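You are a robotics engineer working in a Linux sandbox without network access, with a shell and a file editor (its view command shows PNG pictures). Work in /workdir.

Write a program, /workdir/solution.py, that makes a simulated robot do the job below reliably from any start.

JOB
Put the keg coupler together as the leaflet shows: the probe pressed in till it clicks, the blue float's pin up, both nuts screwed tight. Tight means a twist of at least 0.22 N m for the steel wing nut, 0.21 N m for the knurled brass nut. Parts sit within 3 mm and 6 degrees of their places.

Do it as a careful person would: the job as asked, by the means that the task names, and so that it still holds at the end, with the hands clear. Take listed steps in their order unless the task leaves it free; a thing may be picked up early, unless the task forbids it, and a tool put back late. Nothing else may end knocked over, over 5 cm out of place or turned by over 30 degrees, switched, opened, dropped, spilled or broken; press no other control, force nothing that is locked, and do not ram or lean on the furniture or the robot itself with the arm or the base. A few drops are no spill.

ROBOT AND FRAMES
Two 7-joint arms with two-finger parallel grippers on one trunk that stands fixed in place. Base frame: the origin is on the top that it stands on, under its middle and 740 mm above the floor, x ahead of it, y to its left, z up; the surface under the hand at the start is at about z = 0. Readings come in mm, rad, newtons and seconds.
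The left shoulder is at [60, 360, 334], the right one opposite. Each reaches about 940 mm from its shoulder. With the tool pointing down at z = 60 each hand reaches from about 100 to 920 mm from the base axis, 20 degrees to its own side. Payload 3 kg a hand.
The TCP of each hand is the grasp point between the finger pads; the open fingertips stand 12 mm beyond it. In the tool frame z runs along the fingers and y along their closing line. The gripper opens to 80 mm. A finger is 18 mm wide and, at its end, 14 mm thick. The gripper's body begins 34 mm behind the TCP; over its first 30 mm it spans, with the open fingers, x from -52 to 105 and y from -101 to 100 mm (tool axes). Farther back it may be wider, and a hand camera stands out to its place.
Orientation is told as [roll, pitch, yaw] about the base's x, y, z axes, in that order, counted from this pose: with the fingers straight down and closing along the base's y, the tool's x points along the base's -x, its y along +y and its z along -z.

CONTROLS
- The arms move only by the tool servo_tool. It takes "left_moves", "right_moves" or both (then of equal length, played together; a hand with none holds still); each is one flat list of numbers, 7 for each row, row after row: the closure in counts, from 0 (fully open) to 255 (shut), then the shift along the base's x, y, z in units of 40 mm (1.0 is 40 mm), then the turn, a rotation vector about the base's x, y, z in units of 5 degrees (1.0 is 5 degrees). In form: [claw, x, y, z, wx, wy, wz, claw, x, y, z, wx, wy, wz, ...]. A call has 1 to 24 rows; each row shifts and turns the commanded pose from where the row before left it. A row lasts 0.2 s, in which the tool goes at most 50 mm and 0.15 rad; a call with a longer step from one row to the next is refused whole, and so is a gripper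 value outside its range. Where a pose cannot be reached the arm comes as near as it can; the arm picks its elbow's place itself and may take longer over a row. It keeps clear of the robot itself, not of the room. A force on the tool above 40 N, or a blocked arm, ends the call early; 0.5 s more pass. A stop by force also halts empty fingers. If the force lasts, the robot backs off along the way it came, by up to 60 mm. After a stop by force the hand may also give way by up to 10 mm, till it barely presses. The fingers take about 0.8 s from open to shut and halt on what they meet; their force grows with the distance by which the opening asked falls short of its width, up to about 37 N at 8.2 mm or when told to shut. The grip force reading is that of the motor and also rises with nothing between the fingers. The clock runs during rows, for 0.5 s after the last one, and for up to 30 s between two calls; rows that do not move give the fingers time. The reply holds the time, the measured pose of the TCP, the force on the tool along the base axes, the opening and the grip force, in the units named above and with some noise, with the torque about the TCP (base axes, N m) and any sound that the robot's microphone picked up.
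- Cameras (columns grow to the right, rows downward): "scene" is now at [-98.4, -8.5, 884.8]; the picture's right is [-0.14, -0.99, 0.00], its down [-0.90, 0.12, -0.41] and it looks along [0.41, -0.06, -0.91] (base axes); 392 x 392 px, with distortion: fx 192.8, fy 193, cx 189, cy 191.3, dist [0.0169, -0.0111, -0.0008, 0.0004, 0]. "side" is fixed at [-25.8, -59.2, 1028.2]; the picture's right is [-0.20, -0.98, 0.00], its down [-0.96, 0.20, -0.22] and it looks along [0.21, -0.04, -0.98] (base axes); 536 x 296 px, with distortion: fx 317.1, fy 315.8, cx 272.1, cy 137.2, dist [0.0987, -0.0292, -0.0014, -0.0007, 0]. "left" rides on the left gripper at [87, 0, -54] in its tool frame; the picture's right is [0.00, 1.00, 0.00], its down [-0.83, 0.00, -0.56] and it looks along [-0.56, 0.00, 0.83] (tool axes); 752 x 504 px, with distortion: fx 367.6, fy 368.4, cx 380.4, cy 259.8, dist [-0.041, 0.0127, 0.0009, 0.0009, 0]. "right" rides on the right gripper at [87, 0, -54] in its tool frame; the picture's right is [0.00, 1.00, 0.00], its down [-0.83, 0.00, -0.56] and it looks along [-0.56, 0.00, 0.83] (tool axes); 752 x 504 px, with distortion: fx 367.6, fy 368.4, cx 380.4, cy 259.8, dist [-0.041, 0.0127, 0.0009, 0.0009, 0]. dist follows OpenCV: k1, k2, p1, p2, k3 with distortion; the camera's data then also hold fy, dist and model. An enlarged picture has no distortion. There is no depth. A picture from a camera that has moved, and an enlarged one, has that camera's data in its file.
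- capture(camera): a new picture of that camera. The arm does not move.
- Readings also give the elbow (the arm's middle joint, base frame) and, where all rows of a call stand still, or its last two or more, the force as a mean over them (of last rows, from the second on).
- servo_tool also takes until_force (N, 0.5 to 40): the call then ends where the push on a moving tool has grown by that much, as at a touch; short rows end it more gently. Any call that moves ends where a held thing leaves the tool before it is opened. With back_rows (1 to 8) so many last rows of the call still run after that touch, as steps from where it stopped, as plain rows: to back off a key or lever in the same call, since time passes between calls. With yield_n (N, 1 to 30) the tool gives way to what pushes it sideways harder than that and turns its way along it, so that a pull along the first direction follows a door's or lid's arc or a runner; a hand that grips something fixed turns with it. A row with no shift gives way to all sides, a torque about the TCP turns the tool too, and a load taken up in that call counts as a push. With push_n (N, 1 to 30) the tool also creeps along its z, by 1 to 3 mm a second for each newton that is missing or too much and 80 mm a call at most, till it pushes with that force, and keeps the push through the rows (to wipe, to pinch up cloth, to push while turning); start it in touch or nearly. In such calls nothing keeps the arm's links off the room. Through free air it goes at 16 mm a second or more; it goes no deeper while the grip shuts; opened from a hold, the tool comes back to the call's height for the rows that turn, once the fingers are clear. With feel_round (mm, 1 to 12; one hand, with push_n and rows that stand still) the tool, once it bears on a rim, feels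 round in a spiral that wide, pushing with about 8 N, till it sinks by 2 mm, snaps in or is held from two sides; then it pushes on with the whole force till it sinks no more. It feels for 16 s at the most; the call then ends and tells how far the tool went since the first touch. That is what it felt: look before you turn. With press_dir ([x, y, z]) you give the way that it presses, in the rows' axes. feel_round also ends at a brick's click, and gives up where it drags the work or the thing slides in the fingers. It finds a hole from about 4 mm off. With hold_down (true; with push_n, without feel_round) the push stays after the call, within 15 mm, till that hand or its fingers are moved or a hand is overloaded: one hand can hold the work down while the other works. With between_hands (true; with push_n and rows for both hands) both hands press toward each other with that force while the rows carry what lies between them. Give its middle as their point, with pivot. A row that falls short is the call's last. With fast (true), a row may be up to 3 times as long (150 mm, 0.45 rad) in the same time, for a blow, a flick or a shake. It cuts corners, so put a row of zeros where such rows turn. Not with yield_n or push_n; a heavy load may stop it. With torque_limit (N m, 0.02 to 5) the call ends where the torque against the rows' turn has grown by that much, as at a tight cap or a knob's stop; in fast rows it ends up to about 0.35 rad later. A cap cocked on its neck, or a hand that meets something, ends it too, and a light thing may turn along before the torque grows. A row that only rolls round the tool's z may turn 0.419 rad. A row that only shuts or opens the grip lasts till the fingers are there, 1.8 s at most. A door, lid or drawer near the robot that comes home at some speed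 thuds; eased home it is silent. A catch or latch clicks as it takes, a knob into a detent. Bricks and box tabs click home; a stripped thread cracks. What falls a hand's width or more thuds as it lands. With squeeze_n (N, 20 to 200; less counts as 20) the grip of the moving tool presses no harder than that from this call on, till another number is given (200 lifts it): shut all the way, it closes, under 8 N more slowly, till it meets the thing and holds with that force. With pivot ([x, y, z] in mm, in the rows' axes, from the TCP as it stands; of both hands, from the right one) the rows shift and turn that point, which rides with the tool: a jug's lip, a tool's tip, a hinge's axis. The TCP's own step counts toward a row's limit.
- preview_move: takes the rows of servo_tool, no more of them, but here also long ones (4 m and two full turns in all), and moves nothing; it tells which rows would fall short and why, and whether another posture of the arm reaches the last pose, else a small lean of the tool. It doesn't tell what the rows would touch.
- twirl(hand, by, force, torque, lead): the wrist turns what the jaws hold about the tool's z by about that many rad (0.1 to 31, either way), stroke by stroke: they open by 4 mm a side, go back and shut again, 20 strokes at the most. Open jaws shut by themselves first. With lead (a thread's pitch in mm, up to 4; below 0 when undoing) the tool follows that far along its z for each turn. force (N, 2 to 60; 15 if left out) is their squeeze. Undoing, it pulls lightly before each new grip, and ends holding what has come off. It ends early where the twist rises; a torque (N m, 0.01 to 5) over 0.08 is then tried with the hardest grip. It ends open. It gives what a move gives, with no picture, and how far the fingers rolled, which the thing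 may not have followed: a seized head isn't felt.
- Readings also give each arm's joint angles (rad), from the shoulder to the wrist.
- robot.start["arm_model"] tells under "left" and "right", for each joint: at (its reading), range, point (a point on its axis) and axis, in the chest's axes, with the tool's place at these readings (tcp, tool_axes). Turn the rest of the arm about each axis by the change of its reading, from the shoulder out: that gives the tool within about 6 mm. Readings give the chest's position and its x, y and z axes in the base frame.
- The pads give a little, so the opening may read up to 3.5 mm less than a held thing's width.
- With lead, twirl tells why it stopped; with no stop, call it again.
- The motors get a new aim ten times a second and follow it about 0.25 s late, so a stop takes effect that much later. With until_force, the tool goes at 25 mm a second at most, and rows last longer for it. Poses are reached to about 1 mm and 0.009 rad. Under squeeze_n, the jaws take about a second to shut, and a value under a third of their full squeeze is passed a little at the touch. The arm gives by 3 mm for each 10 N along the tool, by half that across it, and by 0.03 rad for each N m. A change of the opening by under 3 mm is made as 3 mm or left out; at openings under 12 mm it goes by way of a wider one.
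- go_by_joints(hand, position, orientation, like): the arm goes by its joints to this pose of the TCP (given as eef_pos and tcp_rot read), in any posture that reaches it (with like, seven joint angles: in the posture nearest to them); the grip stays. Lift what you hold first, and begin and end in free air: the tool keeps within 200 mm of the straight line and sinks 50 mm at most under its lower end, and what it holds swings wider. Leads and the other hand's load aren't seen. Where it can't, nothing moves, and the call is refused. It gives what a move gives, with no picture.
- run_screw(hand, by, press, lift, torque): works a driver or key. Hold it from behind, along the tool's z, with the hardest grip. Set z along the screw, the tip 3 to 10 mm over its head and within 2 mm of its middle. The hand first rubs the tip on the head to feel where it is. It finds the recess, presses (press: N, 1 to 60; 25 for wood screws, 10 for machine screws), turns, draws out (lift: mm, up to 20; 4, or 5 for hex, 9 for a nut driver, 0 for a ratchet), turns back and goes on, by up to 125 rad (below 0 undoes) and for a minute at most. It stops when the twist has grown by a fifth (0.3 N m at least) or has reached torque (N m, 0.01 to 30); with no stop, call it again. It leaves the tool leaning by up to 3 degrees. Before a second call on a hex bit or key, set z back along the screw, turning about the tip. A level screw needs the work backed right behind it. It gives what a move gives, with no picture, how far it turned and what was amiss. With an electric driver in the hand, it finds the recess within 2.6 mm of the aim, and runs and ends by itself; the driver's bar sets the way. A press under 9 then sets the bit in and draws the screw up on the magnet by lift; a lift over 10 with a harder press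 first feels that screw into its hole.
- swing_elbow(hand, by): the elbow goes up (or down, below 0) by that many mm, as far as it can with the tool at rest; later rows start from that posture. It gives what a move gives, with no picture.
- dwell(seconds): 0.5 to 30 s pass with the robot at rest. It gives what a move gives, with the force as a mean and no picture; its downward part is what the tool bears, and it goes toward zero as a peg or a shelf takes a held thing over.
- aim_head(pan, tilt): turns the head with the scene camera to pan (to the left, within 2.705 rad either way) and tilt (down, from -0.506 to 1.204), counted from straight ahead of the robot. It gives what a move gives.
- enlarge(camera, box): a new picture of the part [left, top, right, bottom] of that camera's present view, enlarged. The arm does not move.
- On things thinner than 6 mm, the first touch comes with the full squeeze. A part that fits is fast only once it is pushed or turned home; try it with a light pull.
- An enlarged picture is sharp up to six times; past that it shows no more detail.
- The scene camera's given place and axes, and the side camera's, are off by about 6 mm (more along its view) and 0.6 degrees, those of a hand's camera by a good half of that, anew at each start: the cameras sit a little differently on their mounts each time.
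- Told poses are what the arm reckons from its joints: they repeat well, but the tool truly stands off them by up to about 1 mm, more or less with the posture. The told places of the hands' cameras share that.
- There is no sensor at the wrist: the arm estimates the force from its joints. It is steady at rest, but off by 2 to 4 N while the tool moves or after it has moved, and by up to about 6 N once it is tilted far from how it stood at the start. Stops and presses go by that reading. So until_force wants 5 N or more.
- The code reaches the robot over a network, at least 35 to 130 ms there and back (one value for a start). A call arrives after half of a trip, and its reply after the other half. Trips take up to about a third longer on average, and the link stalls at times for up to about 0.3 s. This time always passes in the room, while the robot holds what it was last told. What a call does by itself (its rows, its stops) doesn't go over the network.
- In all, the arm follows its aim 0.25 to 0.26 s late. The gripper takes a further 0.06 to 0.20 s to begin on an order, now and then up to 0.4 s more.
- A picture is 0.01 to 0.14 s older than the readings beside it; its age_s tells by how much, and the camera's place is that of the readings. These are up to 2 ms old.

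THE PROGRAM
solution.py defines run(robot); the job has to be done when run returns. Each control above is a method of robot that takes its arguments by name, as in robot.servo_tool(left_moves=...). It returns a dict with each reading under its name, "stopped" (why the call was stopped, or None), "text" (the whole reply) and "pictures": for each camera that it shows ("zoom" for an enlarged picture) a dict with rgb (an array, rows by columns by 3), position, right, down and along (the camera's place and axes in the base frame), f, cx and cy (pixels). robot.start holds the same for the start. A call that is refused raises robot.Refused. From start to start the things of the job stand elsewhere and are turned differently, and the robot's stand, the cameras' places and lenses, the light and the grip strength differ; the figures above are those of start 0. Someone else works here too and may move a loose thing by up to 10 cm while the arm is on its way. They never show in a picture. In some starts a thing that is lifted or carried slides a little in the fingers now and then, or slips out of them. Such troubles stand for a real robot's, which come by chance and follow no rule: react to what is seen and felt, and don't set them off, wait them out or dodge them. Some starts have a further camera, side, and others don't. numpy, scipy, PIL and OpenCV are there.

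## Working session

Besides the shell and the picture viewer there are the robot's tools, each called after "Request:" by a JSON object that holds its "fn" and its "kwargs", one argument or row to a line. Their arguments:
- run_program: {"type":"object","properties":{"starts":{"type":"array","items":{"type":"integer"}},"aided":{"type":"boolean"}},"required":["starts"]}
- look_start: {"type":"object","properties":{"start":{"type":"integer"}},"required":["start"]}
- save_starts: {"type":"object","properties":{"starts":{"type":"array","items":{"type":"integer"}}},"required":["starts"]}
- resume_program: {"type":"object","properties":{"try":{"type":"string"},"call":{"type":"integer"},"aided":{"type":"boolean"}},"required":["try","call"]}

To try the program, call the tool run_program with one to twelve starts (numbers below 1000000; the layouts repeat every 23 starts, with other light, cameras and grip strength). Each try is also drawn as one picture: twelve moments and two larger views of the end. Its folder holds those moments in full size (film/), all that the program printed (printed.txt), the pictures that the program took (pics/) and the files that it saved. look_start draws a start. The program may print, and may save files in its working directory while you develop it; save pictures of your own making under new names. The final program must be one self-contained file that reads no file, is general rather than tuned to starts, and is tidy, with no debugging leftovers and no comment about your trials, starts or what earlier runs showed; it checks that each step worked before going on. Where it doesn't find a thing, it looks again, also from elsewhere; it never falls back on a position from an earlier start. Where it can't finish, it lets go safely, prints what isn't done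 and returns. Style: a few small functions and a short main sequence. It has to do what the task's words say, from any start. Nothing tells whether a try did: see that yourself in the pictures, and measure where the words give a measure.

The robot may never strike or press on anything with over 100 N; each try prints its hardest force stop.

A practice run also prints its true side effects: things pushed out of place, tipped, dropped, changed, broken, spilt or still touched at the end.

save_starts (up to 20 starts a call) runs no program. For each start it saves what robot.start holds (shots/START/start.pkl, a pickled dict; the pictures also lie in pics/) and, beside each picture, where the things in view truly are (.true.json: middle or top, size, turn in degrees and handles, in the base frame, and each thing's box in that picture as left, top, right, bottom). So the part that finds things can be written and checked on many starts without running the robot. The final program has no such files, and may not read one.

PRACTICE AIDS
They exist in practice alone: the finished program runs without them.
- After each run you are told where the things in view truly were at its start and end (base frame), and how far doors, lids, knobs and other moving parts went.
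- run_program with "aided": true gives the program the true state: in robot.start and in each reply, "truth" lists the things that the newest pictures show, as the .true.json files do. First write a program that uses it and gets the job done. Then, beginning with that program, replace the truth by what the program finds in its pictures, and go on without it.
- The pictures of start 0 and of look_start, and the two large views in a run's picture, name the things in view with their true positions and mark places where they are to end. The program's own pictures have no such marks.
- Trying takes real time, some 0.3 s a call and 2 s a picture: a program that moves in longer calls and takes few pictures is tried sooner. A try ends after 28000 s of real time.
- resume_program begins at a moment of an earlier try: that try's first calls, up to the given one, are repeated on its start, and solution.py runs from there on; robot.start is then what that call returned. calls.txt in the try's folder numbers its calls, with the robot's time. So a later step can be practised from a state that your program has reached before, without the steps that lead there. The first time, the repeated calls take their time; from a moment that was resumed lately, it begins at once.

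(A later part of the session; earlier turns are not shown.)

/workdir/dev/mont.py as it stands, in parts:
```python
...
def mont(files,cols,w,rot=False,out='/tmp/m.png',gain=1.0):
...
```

```bash
cd /workdir; ls; ls dev runs; cat dev/p1.py; cat dev/p3.py
```

```text
dev
pics
runs
shots
solution.py
start0
dev:
ba.py
ba2.py
lib0.py
meas.py
meas2.py
meas3.py
mont.py
p1.py
p3.py
t1.py

runs:
002_start1
004_start0
005_start0
006_start0
007_start0
"""Assembles the keg coupler as its leaflet shows.

The hand cameras are calibrated on the table's grain and the fingers, every part is found by
fitting its outline to pictures, and every move is checked against a model of the surroundings.
Lengths are in mm. A pose is a 4 x 4 matrix; a part's own z runs from its foot to its top.
"""
import cv2
import numpy as np
from scipy.ndimage import map_coordinates
from scipy.optimize import least_squares
from scipy.spatial.transform import Rotation

UP = np.array([0.0, 0.0, 1.0])
RANDOM = np.random.default_rng(0)


class Trouble(Exception):
    """A step did not go as planned."""


# ---------------------------------------------------------------- geometry

def unit(v):
    return v / (np.linalg.norm(v, axis=-1, keepdims=True) + 1e-12)


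def pose(position=(0, 0, 0), rotation=np.eye(3)):
    T = np.eye(4)
    T[:3, :3], T[:3, 3] = rotation, position
    return T


def turn(axis, degrees):
    return Rotation.from_rotvec(np.radians(degrees) * unit(np.asarray(axis, float))).as_matrix()


def apply(T, points):
    return np.asarray(points, float) @ T[:3, :3].T + T[:3, 3]


def shifted(T, shift):
    return pose(T[:3, 3] + shift, T[:3, :3])


def pointing(yaw, pitch=0.0):
    """Tool orientation: fingers down, pitched about their closing line, turned about the vertical."""
    return turn(UP, yaw) @ turn([0, 1, 0], pitch) @ np.diag([-1.0, 1.0, -1.0])


def column(a, b, radius, step=15):
    """Balls (x, y, z, radius) along a line."""
    count = int(np.linalg.norm(np.subtract(b, a)) / step) + 2
    return np.c_[np.linspace(a, b, count), np.full(count, radius)]


# ---------------------------------------------------------------- arms

CAMERA_MOUNT = pose([87, 0, -54], np.array([[0, 1, 0], [-0.8267, 0, -0.5626], [-0.5626, 0, 0.8267]]).T)
HAND_BOXES = np.array([                       # low and high corners in the tool frame
    [[-21, -103, -135], [21, 103, -34]],      # body
    [[-52, -17, -85], [-21, 17, -45]],        # box on its back
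    [[70, -16, -84], [108, 16, -47]],         # camera
    [[21, -6, -100], [70, 6, -72]],           # camera arm
    [[-45, -45, -290], [45, 45, -98]],        # wrist
    [[-25, -92, -175], [25, 92, -135]]], float)
FINGER_BOXES = np.array([[[-9, -1, -12], [9, 16, 9.5]], [[-6.5, -1, 9], [6.5, 16, 12]],
                         [[-11, 4, -34], [11, 27, -12]]], float)
MAST = np.vstack([column([0, 0, 70], [-170, 0, 850], 25, 25), column([-70, 0, 20], [0, 0, 20], 60, 35),
                  *[column([-30, y, 75], [58, y, 75], 22) for y in (-12, 12)]])
SIDE_WALL, BACK_WALL = 520, 700


def hand_boxes(width):
    finger = FINGER_BOXES + [0, width / 2, 0]
    return np.concatenate([finger, np.sort(finger * [1, -1, 1], axis=1), HAND_BOXES])


def hand_gaps(tools, width, balls):
    """Least gap between the hand at each of these tool poses and the balls or the table."""
    boxes = hand_boxes(width)
    middle, half = boxes.mean(1), np.ptp(boxes, axis=1) / 2
    gaps = []
    for T in tools:
        local = (balls[:, :3] - T[:3, 3]) @ T[:3, :3]
        near = np.linalg.norm(local + [0, 0, 130], axis=1) - balls[:, 3] < 240
        outside = np.maximum(np.abs(local[near, None] - middle) - half, 0)
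        gap = np.linalg.norm(outside, axis=2) - balls[near, 3:]
        table = T[2, 3] + middle @ T[2, :3] - half @ np.abs(T[2, :3])
        wall = SIDE_WALL - T[1, 3] - middle @ T[1, :3] - half @ np.abs(T[1, :3])
        gaps.append(min(gap.min(initial=60), wall.min(), table[6:].min(), 4 * table[:6].min() + 4))
    return np.array(gaps)


class Chain:
    """Kinematics of one arm, for many postures at once."""

    def __init__(self, model, chest):
        self.rest, self.axes = np.array(model["at"]), unit(np.array(model["axis"]))
        self.points = np.array(model["point"]) + chest
        self.low, self.high = (np.array(model["range"]) + [0.1, -0.1]).T
        axes = Rotation.from_matrix(np.array(model["tool_axes"]).T).as_matrix()
        self.tool = pose(np.array(model["tcp"]) + chest, axes)

    def forward(self, q):
        """Tool poses, and the joints' places and axes."""
        T, points, axes = np.tile(np.eye(4), (len(q), 1, 1)), [], []
        for point, axis, angle in zip(self.points, self.axes, (q - self.rest).T):
            points.append(T[:, :3, :3] @ point + T[:, :3, 3])
            axes.append(T[:, :3, :3] @ axis)
            T[:, :3, :3] = T[:, :3, :3] @ Rotation.from_rotvec(np.outer(angle, axis)).as_matrix()
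            T[:, :3, 3] = points[-1] - T[:, :3, :3] @ point
        return T @ self.tool, np.stack(points, 1), np.stack(axes, 1)

    def inverse(self, tools, q, steps=30):
        """Postures near q for these tool poses, and whether they reach them."""
        for _ in range(steps):
            T, points, axes = self.forward(q)
            spin = Rotation.from_matrix(tools[:, :3, :3] @ T[:, :3, :3].transpose(0, 2, 1)).as_rotvec()
            error = np.c_[(tools - T)[:, :3, 3] / 300, spin]
            J = np.concatenate([np.cross(axes, T[:, None, :3, 3] - points) / 300, axes], 2)
            J *= np.where((q <= self.low) | (q >= self.high), 0.3, 1.0)[..., None]
            step = (J @ np.linalg.solve(J.transpose(0, 2, 1) @ J + 0.002 * np.eye(6), error[..., None]))[..., 0]
            q = np.clip(q + step / np.maximum(1, 2 * np.abs(step).max(1, keepdims=True)), self.low, self.high)
        return q, np.linalg.norm(error, axis=1) < 0.004

    def links(self, q):
        """Balls that cover the arm from the shoulder to the wrist."""
        _, points, axes = self.forward(q)
        shoulder, upper, elbow, wrist, hand = (points[:, j] for j in (1, 2, 3, 5, 6))
        balls = [(shoulder + (upper - shoulder) * t, 72) for t in (0.6, 1.0)]
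        balls += [(elbow + axes[:, 3] * s, 65) for s in (-50, 50)]
        balls += [(elbow + (wrist - elbow) * t, 70) for t in (0.25, 0.5)]
        balls += [(elbow + (wrist - elbow) * t + axes[:, 5] * s, 52) for t in (0.75, 1.0) for s in (-65, 0, 65)]
        balls += [(hand, 50)]
        return np.stack([np.c_[centre, np.full(len(q), radius)] for centre, radius in balls], 1)

    def link_gaps(self, q, balls):
        links = self.links(q)
        gaps = [(np.linalg.norm(arm[:, None, :3] - balls[:, :3], axis=2) - arm[:, 3:] - balls[:, 3]).min()
                for arm in links]
        walls = np.minimum([BACK_WALL, SIDE_WALL] - links[..., :2], links[..., 2:3]) - links[..., 3:]
        return np.minimum(gaps, walls.min((1, 2)))


class Hand:
    """One arm with its gripper and camera."""

    def __init__(self, robot, name):
        self.robot, self.name, self.side = robot, name, 1 if name == "left" else -1
        self.chain = Chain(robot.start["arm_model"][name], np.array(robot.start["chest position"]))
        self.foot = column([60, 360 * self.side, 0], [60, 360 * self.side, 330], 75, 55)
        self.camera_error, self.opening = np.eye(4), 80
        self.read(robot.start)

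    def read(self, reply):
        angles = Rotation.from_euler("xyz", reply[self.name + "_tcp_rot"]).as_matrix()
        self.tool = pose(reply[self.name + "_eef_pos"], angles @ pointing(0))
        self.q = np.array(reply[self.name + "_joint angles"])
        self.width, self.force = reply[self.name + "_width"], np.array(reply[self.name + "_wrist_force"])
        self.reply = reply
        return reply

    def body(self):
        """The whole arm as balls, for the other arm to keep clear of."""
        hand = apply(self.tool, [[0, y, z] for y in (-70, 0, 70) for z in (-20, -90)] + [[80, 0, -65]])
        return np.vstack([self.foot, self.chain.links(self.q[None])[0], np.c_[hand, np.full(len(hand), 55)]])

    def servo(self, target=None, step=30, rests=0, **options):
        """Straight move of the tool, in rows of at most step mm, followed by rows that stand still."""
        claw, rows = 255 * (1 - self.opening / 80), []
        if target is not None:
            shift = target[:3, 3] - self.tool[:3, 3]
            spin = Rotation.from_matrix(target[:3, :3] @ self.tool[:3, :3].T).as_rotvec(degrees=True)
            count = int(min(24 - rests, 1 + max(np.linalg.norm(shift) / step, np.linalg.norm(spin) / 7)))
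            rows = [claw, *shift / 40 / count, *spin / 5 / count] * count
        rows += [claw, 0, 0, 0, 0, 0, 0] * rests
        return self.read(self.robot.servo_tool(**{self.name + "_moves": [float(v) for v in rows]}, **options))

    def postures(self, tools, balls):
        """For each tool pose the best posture and its cost, which is infinite where there is none."""
        seeds = [[self.side * a, b, self.side * c, 2.3, 0, 1.0, d] for a, b, c in
                 ((0.5, 0.2, 0), (0, 0.2, 0.7), (1.1, 0.2, -0.6), (0, -0.5, 0.8), (0.9, -0.6, 0), (0.3, -0.9, 1.2))
                 for d in (-2.2, 0.6)]
        seeds = np.array(seeds) * [self.side, 1, self.side, 1, 1, 1, 1]
        q, reached = self.chain.inverse(np.repeat(tools, len(seeds), 0), np.tile(seeds, (len(tools), 1)))
        room = np.minimum(q - self.chain.low, self.chain.high - q)
        cost = np.maximum(0.4 - room, 0).sum(1) * 3 + (q[:, [2, 4]] ** 2).sum(1) * 0.3
        gaps = np.full(len(q), -1.0)
        if reached.any():
            gaps[reached] = self.chain.link_gaps(q[reached], balls)
        cost = np.where(gaps > 0, cost + np.maximum(40 - gaps, 0) / 20, np.inf).reshape(len(tools), -1)
        return q.reshape(len(tools), -1, 7)[np.arange(len(tools)), cost.argmin(1)], cost.min(1)

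    def route(self, goal, balls):
        """Postures that lead to the goal through free air, with one detour point where needed."""
        def gap(a, b):
            q = np.linspace(a, b, 4 + int(np.abs(b - a).max() * 12))
            tools = self.chain.forward(q)[0]
            gaps = np.minimum(hand_gaps(tools, 80, np.vstack([balls, self.foot])), self.chain.link_gaps(q, balls))
            return gaps, tools[:, 2, 3]

        def free(a, b):
            gaps, heights = gap(a, b)
            return gaps.min() >= needed and heights.min() >= lowest

        ends = [gap(q, q) for q in (self.q, goal)]
        needed = min(25, *(gaps[0] - 3 for gaps, _ in ends))
        lowest = min(heights[0] - 15 for _, heights in ends)
        if free(self.q, goal):
            return [goal]
        detours = RANDOM.normal(size=(150, 7)) * np.linspace(0.15, 0.8, 150)[:, None]
        for via in np.clip((self.q + goal) / 2 + detours, self.chain.low, self.chain.high):
            if free(via, via) and free(self.q, via) and free(via, goal):
                return [via, goal]
        raise Trouble("no free way for the %s arm" % self.name)

    def travel(self, target, goal, balls):
        """Goes by the joints to a tool pose in the given posture."""
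        stops = [self.q]
        for q in self.route(goal, balls):
            stops += list(np.linspace(stops[-1], q, 2 + int(np.abs(q - stops[-1])[:6].max() / 0.9))[1:])
        tools = [*self.chain.forward(np.array(stops))[0][1:-1], target]
        for q, T in zip(stops[1:], tools):
            angles = Rotation.from_matrix(T[:3, :3] @ pointing(0).T).as_euler("xyz")
            try:
                self.read(self.robot.go_by_joints(hand=self.name, position=T[:3, 3].tolist(),
                                                  orientation=angles.tolist(), like=q.tolist()))
            except self.robot.Refused as refusal:
                raise Trouble("the %s arm cannot go there: %s" % (self.name, refusal))
            if self.reply["stopped"]:
                raise Trouble(self.reply["stopped"])
```

```bash
cd /workdir; cat dev/ba2.py; cat dev/lib0.py; cat dev/t1.py; cat dev/meas.py; cat dev/mont.py
```

```text
import sys,time; sys.path.insert(0,'/workdir/dev')
from lib0 import *
from scipy.optimize import least_squares
from scipy.ndimage import map_coordinates
np.set_printoptions(precision=2,suppress=True,linewidth=200)
log=pickle.load(open(sys.argv[1],'rb'))[:9]
MOUNT=np.array([[0,1,0],[-.8267,0,-.5625],[-.5625,0,.8267]]).T
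def pose(c,mode):
    if mode=='cam':
        M=np.stack([c['right'],c['down'],c['along']],1); return Rot.from_matrix(M).as_matrix(), c['position']
    s=c['state']; R=Rot.from_euler('xyz',s[c['cam']+'_tcp_rot']).as_matrix()@R0
    if mode=='tool': return R@MOUNT, s[c['cam']+'_eef_pos']+R@[87,0,-54]
X,Y=np.meshgrid(np.arange(50,600,1.),np.arange(-380,380,1.),indexing='ij')
G=np.stack([X,Y,X*0],-1)
def rect(c,M,p):
    c=dict(c,position=p,right=M[:,0],down=M[:,1],along=M[:,2])
    uv=proj(c,G).astype(np.float32)
    rgb=cv2.remap(c['rgb'],uv[...,0],uv[...,1],cv2.INTER_CUBIC).astype(np.float32)
    ok=(rgb[...,0]>1.3*rgb[...,2]+5)&((G-c['position'])@c['along']>50)&(np.linalg.norm(G-c['position'],axis=-1)<600)
    ok=cv2.erode(cv2.medianBlur(ok.astype(np.uint8),9),np.ones((25,25)))
    return np.log(rgb.mean(2)+5),ok
def solve(log,mode,extra=False):
    ps=[pose(c,mode) for c in log]; rs=[rect(c,*p) for c,p in zip(log,ps)]
    ok=np.array([r[1][::4,::4].ravel()>0 for r in rs]); keep=ok.sum(0)>=2; ok=ok[:,keep]; P=G[::4,::4].reshape(-1,3)[keep]
    def res(d,ims,e=None):
        Q=P.copy(); Q[:,2]=d[6]+((P[:,0]-300)*d[7]+P[:,1]*d[8])/300 if len(d)>7 else d[6]; V=np.zeros(ok.shape)
        for k,((M,p),im) in enumerate(zip(ps,ims)):
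            D=(Q[ok[k]]-p-M@d[:3]-(0 if e is None else e[k]))@(M@Rot.from_rotvec(d[3:6]/300).as_matrix()@M.T)
            S=p-D*(p[2]/D[:,2:])
            V[k,ok[k]]=map_coordinates(im,[S[:,0]-50,S[:,1]+380],order=1)
        return (V-V.sum(0)/ok.sum(0))[ok]
    d=np.zeros(9 if extra else 7)
    for s in (5,2.5,1.2):
        ims=[]
        for g,_ in rs:
            hp=cv2.GaussianBlur(g,(0,0),s)-cv2.GaussianBlur(g,(0,0),3*s)
            ims.append(hp/np.sqrt(cv2.GaussianBlur(hp*hp,(0,0),10)+1e-4))
        r=least_squares(lambda x:res(x-100,ims),d+100,loss='cauchy',f_scale=0.3,diff_step=1e-3,max_nfev=10,xtol=1e-4); d=r.x-100
    print(mode,len(log),'shift',MOUNT@d[:3],'rot',d[3:6],d[6:],round(np.median(abs(r.fun)),3))
    return d,res,ims
for mode in ('cam','tool'):
    t=time.time(); d,res,ims=solve(log,mode,True); print(time.time()-t)
    r=least_squares(lambda e:np.r_[res(d,ims,e.reshape(-1,3)-100),3*(e-100)],np.full(27,100.),loss='cauchy',f_scale=0.3,diff_step=1e-3,max_nfev=6)
    print((r.x-100).reshape(-1,3).T,np.median(abs(r.fun)))
for idx in ([0,1,2,3,4,5,6,7,8],[0,1,2,3],[1,4,5],[1,4,5,6],[0,1,3,7],[1,2,3,6]):
    print(idx); solve([log[i] for i in idx],'cam')
import numpy as np, cv2, pickle, json
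from scipy.spatial.transform import Rotation as Rot
R0 = np.diag([-1.0, 1.0, -1.0])
def rpy(r=0,p=0,y=0):
    return Rot.from_euler('xyz',[r,p,y],degrees=True).as_matrix() @ R0
class Arm:
    def __init__(s, robot, name):
        s.robot, s.name = robot, name
        s.claw = 0
        s.take(robot.start)
    def take(s, r):
        s.r = r
        n = s.name
        s.p = np.array(r[n+'_eef_pos'],float)
        s.R = Rot.from_euler('xyz', r[n+'_tcp_rot']).as_matrix() @ R0
        return r
    def rows(s, rows, **kw):
        r = s.robot.servo_tool(**{s.name+'_moves':[float(v) for row in rows for v in row]}, **kw)
        return s.take(r)
    def goto(s, p, R=None, claw=None, step=40, **kw):
        if claw is not None: s.claw = claw
        R = s.R if R is None else R
        d = np.array(p,float)-s.p
        w = Rot.from_matrix(R @ s.R.T).as_rotvec()
        n = int(max(1, np.ceil(np.linalg.norm(d)/step), np.ceil(np.linalg.norm(w)/0.14)))
        rows = [[s.claw,*(d/n/40),*(np.degrees(w)/n/5)]]*n
        for i in range(0,n,24):
            r = s.rows(rows[i:i+24], **kw)
            if r['stopped']: print('STOPPED', r['stopped']); break
        return r
def proj(c, P):
    d = np.asarray(P,float)-c['position']
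    x,y = d@c['right']/(d@c['along']), d@c['down']/(d@c['along'])
    if 'dist' in c:
        k1,k2,p1,p2,k3 = c['dist']; r2=x*x+y*y; k=1+k1*r2+k2*r2*r2+k3*r2**3
        x,y = x*k+2*p1*x*y+p2*(r2+2*x*x), y*k+p1*(r2+2*y*y)+2*p2*x*y
    return np.stack([c['cx']+c['f']*x, c['cy']+c.get('fy',c['f'])*y],-1)
def handcam(A, base):
    R=A.R
    c=dict(base); c['position']=A.p+R@[87,0,-54]; c['right']=R@[0,1,0]; c['down']=R@[-.8267,0,-.5625]; c['along']=R@[-.5625,0,.8267]
    return c
def zoom(robot, A, P, half):
    c=handcam(A, robot.start['pictures'][A.name])
    u,v=proj(c,P); h=half*c['f']/((np.array(P)-c['position'])@c['along'])
    return robot.enlarge(camera=A.name, box=[int(max(0,u-1.5*h)),int(max(0,v-h)),int(min(752,u+1.5*h)),int(min(504,v+h))])
def aim(A, P, R, dist):
    al=R@[-.5625,0,.8267]
    return A.goto(np.array(P)-al*dist-R@[87,0,-54], R)
LOG=[]
def snap(robot, A, box=None, cam=None):
    cam = cam or A.name
    r = robot.capture(camera=cam) if box is None else robot.enlarge(camera=cam, box=box)
    c = list(r['pictures'].values())[0]
    LOG.append(dict(c, cam=cam, state={k:v for k,v in A.r.items() if k!='pictures'}))
    pickle.dump(LOG, open('log.pkl','wb'))
    return c
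def zsnap(robot, A, P, half, tag=None):
    c=handcam(A, robot.start['pictures'][A.name])
    u,v=proj(c,P); h=max(42,half*c['f']/((np.array(P)-c['position'])@c['along']))
    c=snap(robot,A,[int(max(0,u-1.5*h)),int(max(0,v-h)),int(min(752,u+1.5*h)),int(min(504,v+h))])
    LOG[-1]['tag']=tag; LOG[-1]['P']=P
    pickle.dump(LOG, open('log.pkl','wb'))
    return c
def view(A,P,ang,d):
    A.goto([A.p[0],A.p[1],max(A.p[2],230)])
    R=rpy(*ang); T=np.array(P)-R@[-.5625,0,.8267]*d-R@[87,0,-54]
    A.goto([T[0],T[1],max(T[2],230)],R); A.goto(T,R); A.rows([[A.claw]+[0]*6]*2)
    print(np.round(T), np.round(A.p-T,1), A.r[A.name+'_joint angles'])
import pickle,time,numpy as np
exec(open('/workdir/dev/p1.py').read()+open('/workdir/dev/p3.py').read())
np.set_printoptions(precision=2,suppress=True,linewidth=200)
class R: start=pickle.load(open('/workdir/shots/0/start.pkl','rb'))
L,Rt=Hand(R,'left'),Hand(R,'right')
log=pickle.load(open('/workdir/runs/007_start0/log.pkl','rb'))
for c in log[:43:4]:
    s=c['state']; T=L.chain.forward(np.array([s['left_joint angles']]))[0][0]; print(T[:3,3]-s['left_eef_pos'], L.chain.link_gaps(np.array([s['left_joint angles']]),MAST))
def looking(P,yaw,pitch,d):
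    C=pose(rotation=pointing(yaw,pitch))@CAMERA_MOUNT
    return pose(np.array(P)-C[:3,2]*d-C[:3,3],pointing(yaw,pitch))
far=np.vstack([MAST,column([540,30,0],[540,30,900],40,30)]+[column([445,y,0],[541,y,265],20,30) for y in range(-480,-20,30)])
for h in (L,Rt):
    s=h.side
    T=np.array([looking([280,60*s,0],0,34,430),looking([310,-40*s,0],-180*s,34,430),looking([300,-60*s,0],-90*s,0,380),looking([330,100*s,0],20*s,8,350),pose([330,360*s,480],pointing(-60*s))])
    t=time.time(); q,c=h.postures(T,far); print(time.time()-t,T[:,:3,3],q,c,hand_gaps(T,80,far))
import sys; sys.path.insert(0,'/workdir/dev')
from lib0 import *
from mont import mont
MOUNT=np.array([[0,1,0],[-.8267,0,-.5625],[-.5625,0,.8267]]).T
log=pickle.load(open('/workdir/runs/007_start0/log.pkl','rb'))
def cam(c,shift=(-3.3,-2.55,-0.6),rot=(-1.72,2.28,-0.2)):
    M=Rot.from_matrix(np.stack([c['right'],c['down'],c['along']],1)).as_matrix(); p=c['position']+M@MOUNT.T@np.array(shift); M=M@Rot.from_rotvec(np.array(rot)/300).as_matrix()
    return dict(c,position=p,right=M[:,0],down=M[:,1],along=M[:,2])
def ray(c,u,v):
    u,v=c['rgb'].shape[1]-1-u*752/640, c['rgb'].shape[0]-1-v*752/640
    d=c['along']+c['right']*(u-c['cx'])/c['f']+c['down']*(v-c['cy'])/c['f']; return d/np.linalg.norm(d)
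def tri(*obs):
    A=0;b=0
    for i,u,v in obs:
        c=cam(log[i]); d=ray(c,u,v); P=np.eye(3)-np.outer(d,d); A=A+P; b=b+P@c['position']
    return np.linalg.solve(A,b)
def ortho(c,O,U,V,ur,vr,s=12,lab=5):
    u=np.arange(ur[0],ur[1],1/s); v=np.arange(vr[1],vr[0],-1/s)
    G=np.array(O)+u[None,:,None]*np.array(U)+v[:,None,None]*np.array(V)
    uv=proj(c,G).astype(np.float32); im=cv2.remap(c['rgb'][...,::-1].copy(),uv[...,0],uv[...,1],cv2.INTER_CUBIC)
    o=im.copy()
    for a in range(int(np.ceil(ur[0]/lab))*lab,int(ur[1])+1,lab):
        x=int(round((a-ur[0])*s)); cv2.line(o,(x,0),(x,im.shape[0]),(255,255,0),1); cv2.putText(im,str(a),(x+2,12),0,0.4,(0,255,0),1)
    for a in range(int(np.ceil(vr[0]/lab))*lab,int(vr[1])+1,lab):
        y=int(round((vr[1]-a)*s)); cv2.line(o,(0,y),(im.shape[1],y),(255,255,0),1); cv2.putText(im,str(a),(2,y-2),0,0.4,(0,255,0),1)
    return cv2.addWeighted(im,0.7,o,0.3,0)
def side(i,O,ur,vr,s=12,lab=5):
    c=cam(log[i]); d=np.array(O)-c['position']; U=np.cross(d,[0,0,1]); U/=np.linalg.norm(U)
    return ortho(c,[O[0],O[1],0],U,[0,0,1],ur,vr,s,lab)
def top(i,O,r,s=12,lab=5):
    return ortho(cam(log[i]),O,[0,-1,0],[1,0,0],(-r,r),(-r,r),s,lab)
if __name__=='__main__':
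    T=tri((13,353,198),(18,341,215),(21,303,183)); G=tri((14,343,176),(19,348,210),(22,309,159)); print(T,G)
    ims=[top(18,T,25),top(19,G,25),top(17,[T[0],T[1],6],100,3,20),side(13,T,(-25,25),(60,110)),side(14,G,(-25,25),(50,100)),side(12,T,(-100,100),(-50,150),3,20)]
    mont(ims,3,600)
import sys,cv2,numpy as np
def mont(files,cols,w,rot=False,out='/tmp/m.png',gain=1.0):
    ims=[]
    for f in files:
        i=cv2.imread(f) if isinstance(f,str) else f
        if rot: i=i[::-1,::-1]
        i=cv2.resize(i,(w,int(w*i.shape[0]/i.shape[1])),interpolation=cv2.INTER_AREA if w<i.shape[1] else cv2.INTER_CUBIC)
        i=np.clip(i*gain,0,255).astype(np.uint8)
        if isinstance(f,str): cv2.putText(i,'/'.join(f.split('/')[-1:])[:-4],(3,14),0,0.45,(0,255,255),1)
        ims.append(i)
    h=max(i.shape[0] for i in ims)
    ims=[np.pad(i,((0,h-i.shape[0]),(0,0),(0,0))) for i in ims]
    while len(ims)%cols: ims.append(ims[0]*0)
    cv2.imwrite(out,np.vstack([np.hstack(ims[k:k+cols]) for k in range(0,len(ims),cols)]))
if __name__=='__main__':
    a=sys.argv[1:]
    rot='-r' in a; a=[x for x in a if x!='-r']
    gain=1.0; out='/tmp/m.png'
    if '-g' in a: k=a.index('-g'); gain=float(a[k+1]); del a[k:k+2]
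    if '-o' in a: k=a.index('-o'); out=a[k+1]; del a[k:k+2]
    mont(a[2:],int(a[0]),int(a[1]),rot,out,gain)
```

```bash
cd /workdir; ls start0/pics shots/0 shots/0/pics; cat shots/0/pics/*scene.true.json; echo; cat start0/pics/000_left.json
```

```text
shots/0:
pics
start.pkl

shots/0/pics:
000_left.json
000_left.png
000_left.true.json
000_right.json
000_right.png
000_right.true.json
000_scene.json
000_scene.png
000_scene.true.json
000_side.json
000_side.png
000_side.true.json

start0/pics:
000_left.json
000_left.png
000_right.json
000_right.png
000_scene.json
000_scene.png
000_side.json
000_side.png
{"time_s": 0.0, "things": [{"name": "steel hose tail", "centre": [236.0, -261.0, 43.0], "size": [20.0, 20.0, 44.0], "yaw": 81.0, "tilt": 0, "foot_top_z": [21.0, 65.0]}, {"name": "red gas valve", "centre": [136.0, -187.0, 10.0], "size": [19.0, 19.0, 20.0], "yaw": 71.0, "tilt": 0, "foot_top_z": [0.0, 20.0]}, {"name": "brass hose tail", "centre": [228.0, -310.0, 39.0], "size": [20.0, 20.0, 38.0], "yaw": 81.0, "tilt": 0, "foot_top_z": [21.0, 58.0]}, {"name": "steel probe", "centre": [269.0, -114.0, 20.0], "size": [28.0, 28.0, 84.0], "yaw": -5.0, "tilt": 87, "foot_top_z": [-1.0, 41.0], "box": [190, 192, 208, 197]}, {"name": "steel wing nut", "centre": [469.0, 35.0, 10.0], "size": [57.0, 30.0, 20.0], "yaw": -178.0, "tilt": 0, "foot_top_z": [0.0, 20.0], "box": [163, 160, 168, 170]}, {"name": "knurled brass nut", "centre": [238.0, -128.0, 10.0], "size": [31.0, 31.0, 20.0], "yaw": -143.0, "tilt": 0, "foot_top_z": [0.0, 20.0], "box": [199, 197, 206, 205]}, {"name": "leaflet", "centre": [541.0, -266.0, 133.0], "size": [420.0, 193.0, 265.0], "yaw": -88.0, "tilt": 0, "foot_top_z": [0.0, 265.0], "box": [176, 99, 265, 168]}, {"name": "beer parts holder", "centre": [290.0, 189.0, 16.0],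 "size": [150.0, 50.0, 32.0], "yaw": -122.0, "tilt": 0, "foot_top_z": [0.0, 32.0], "box": [121, 190, 153, 211]}, {"name": "gas parts holder", "centre": [236.0, -261.0, 17.0], "size": [150.0, 50.0, 34.0], "yaw": -99.0, "tilt": 0, "foot_top_z": [0.0, 34.0], "box": [214, 193, 245, 203]}]}
{"position": [391.9, 77.7, 360.6], "right": [-0.0008, 1.0, -0.0], "down": [0.8267, 0.0006, 0.5625], "along": [0.5625, 0.0004, -0.8267], "f": 367.6, "cx": 380.4, "cy": 259.8, "fy": 368.4, "dist": [-0.041, 0.0127, 0.0009, 0.0009, 0], "model": "radial", "age_s": 0.049}
```

View /workdir/start0/pics/000_left.png

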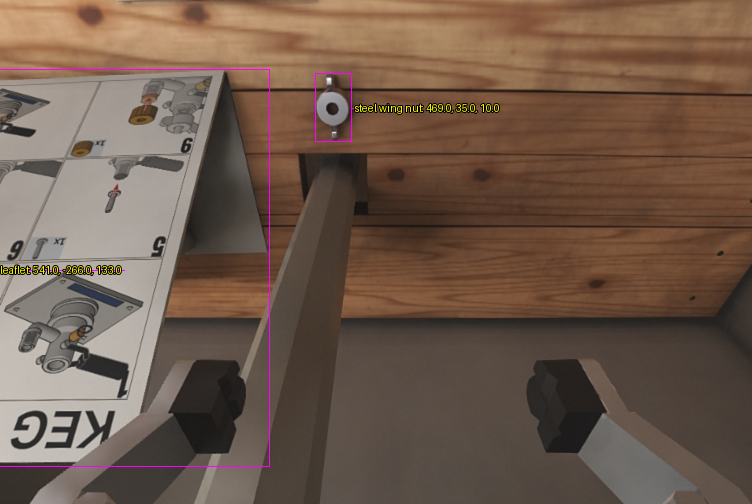

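View /workdir/start0/pics/000_scene.png

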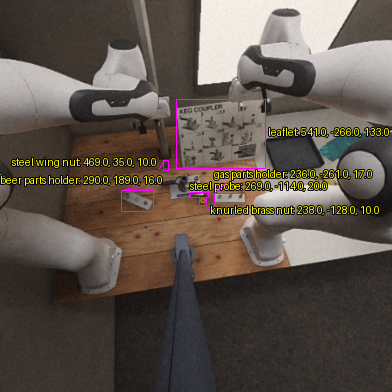

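```bash
cd /workdir; cat > /tmp/a.py <<'E'
import sys; sys.path.insert(0,'/workdir/dev')
import pickle,cv2,numpy as np
from mont import mont
log=pickle.load(open('/workdir/runs/007_start0/log.pkl','rb'))
print(len(log))
ims=[]
for i in (1,12,13,14,15,16,26,28,29,30,36,37):
    im=log[i]['rgb'][::-1,::-1,::-1].copy(); cv2.putText(im,str(i),(5,25),0,0.9,(0,255,255),2); ims.append(im)
mont(ims,3,600,out='/tmp/m1.png')
E
python3 /tmp/a.py
```

```text
43
```

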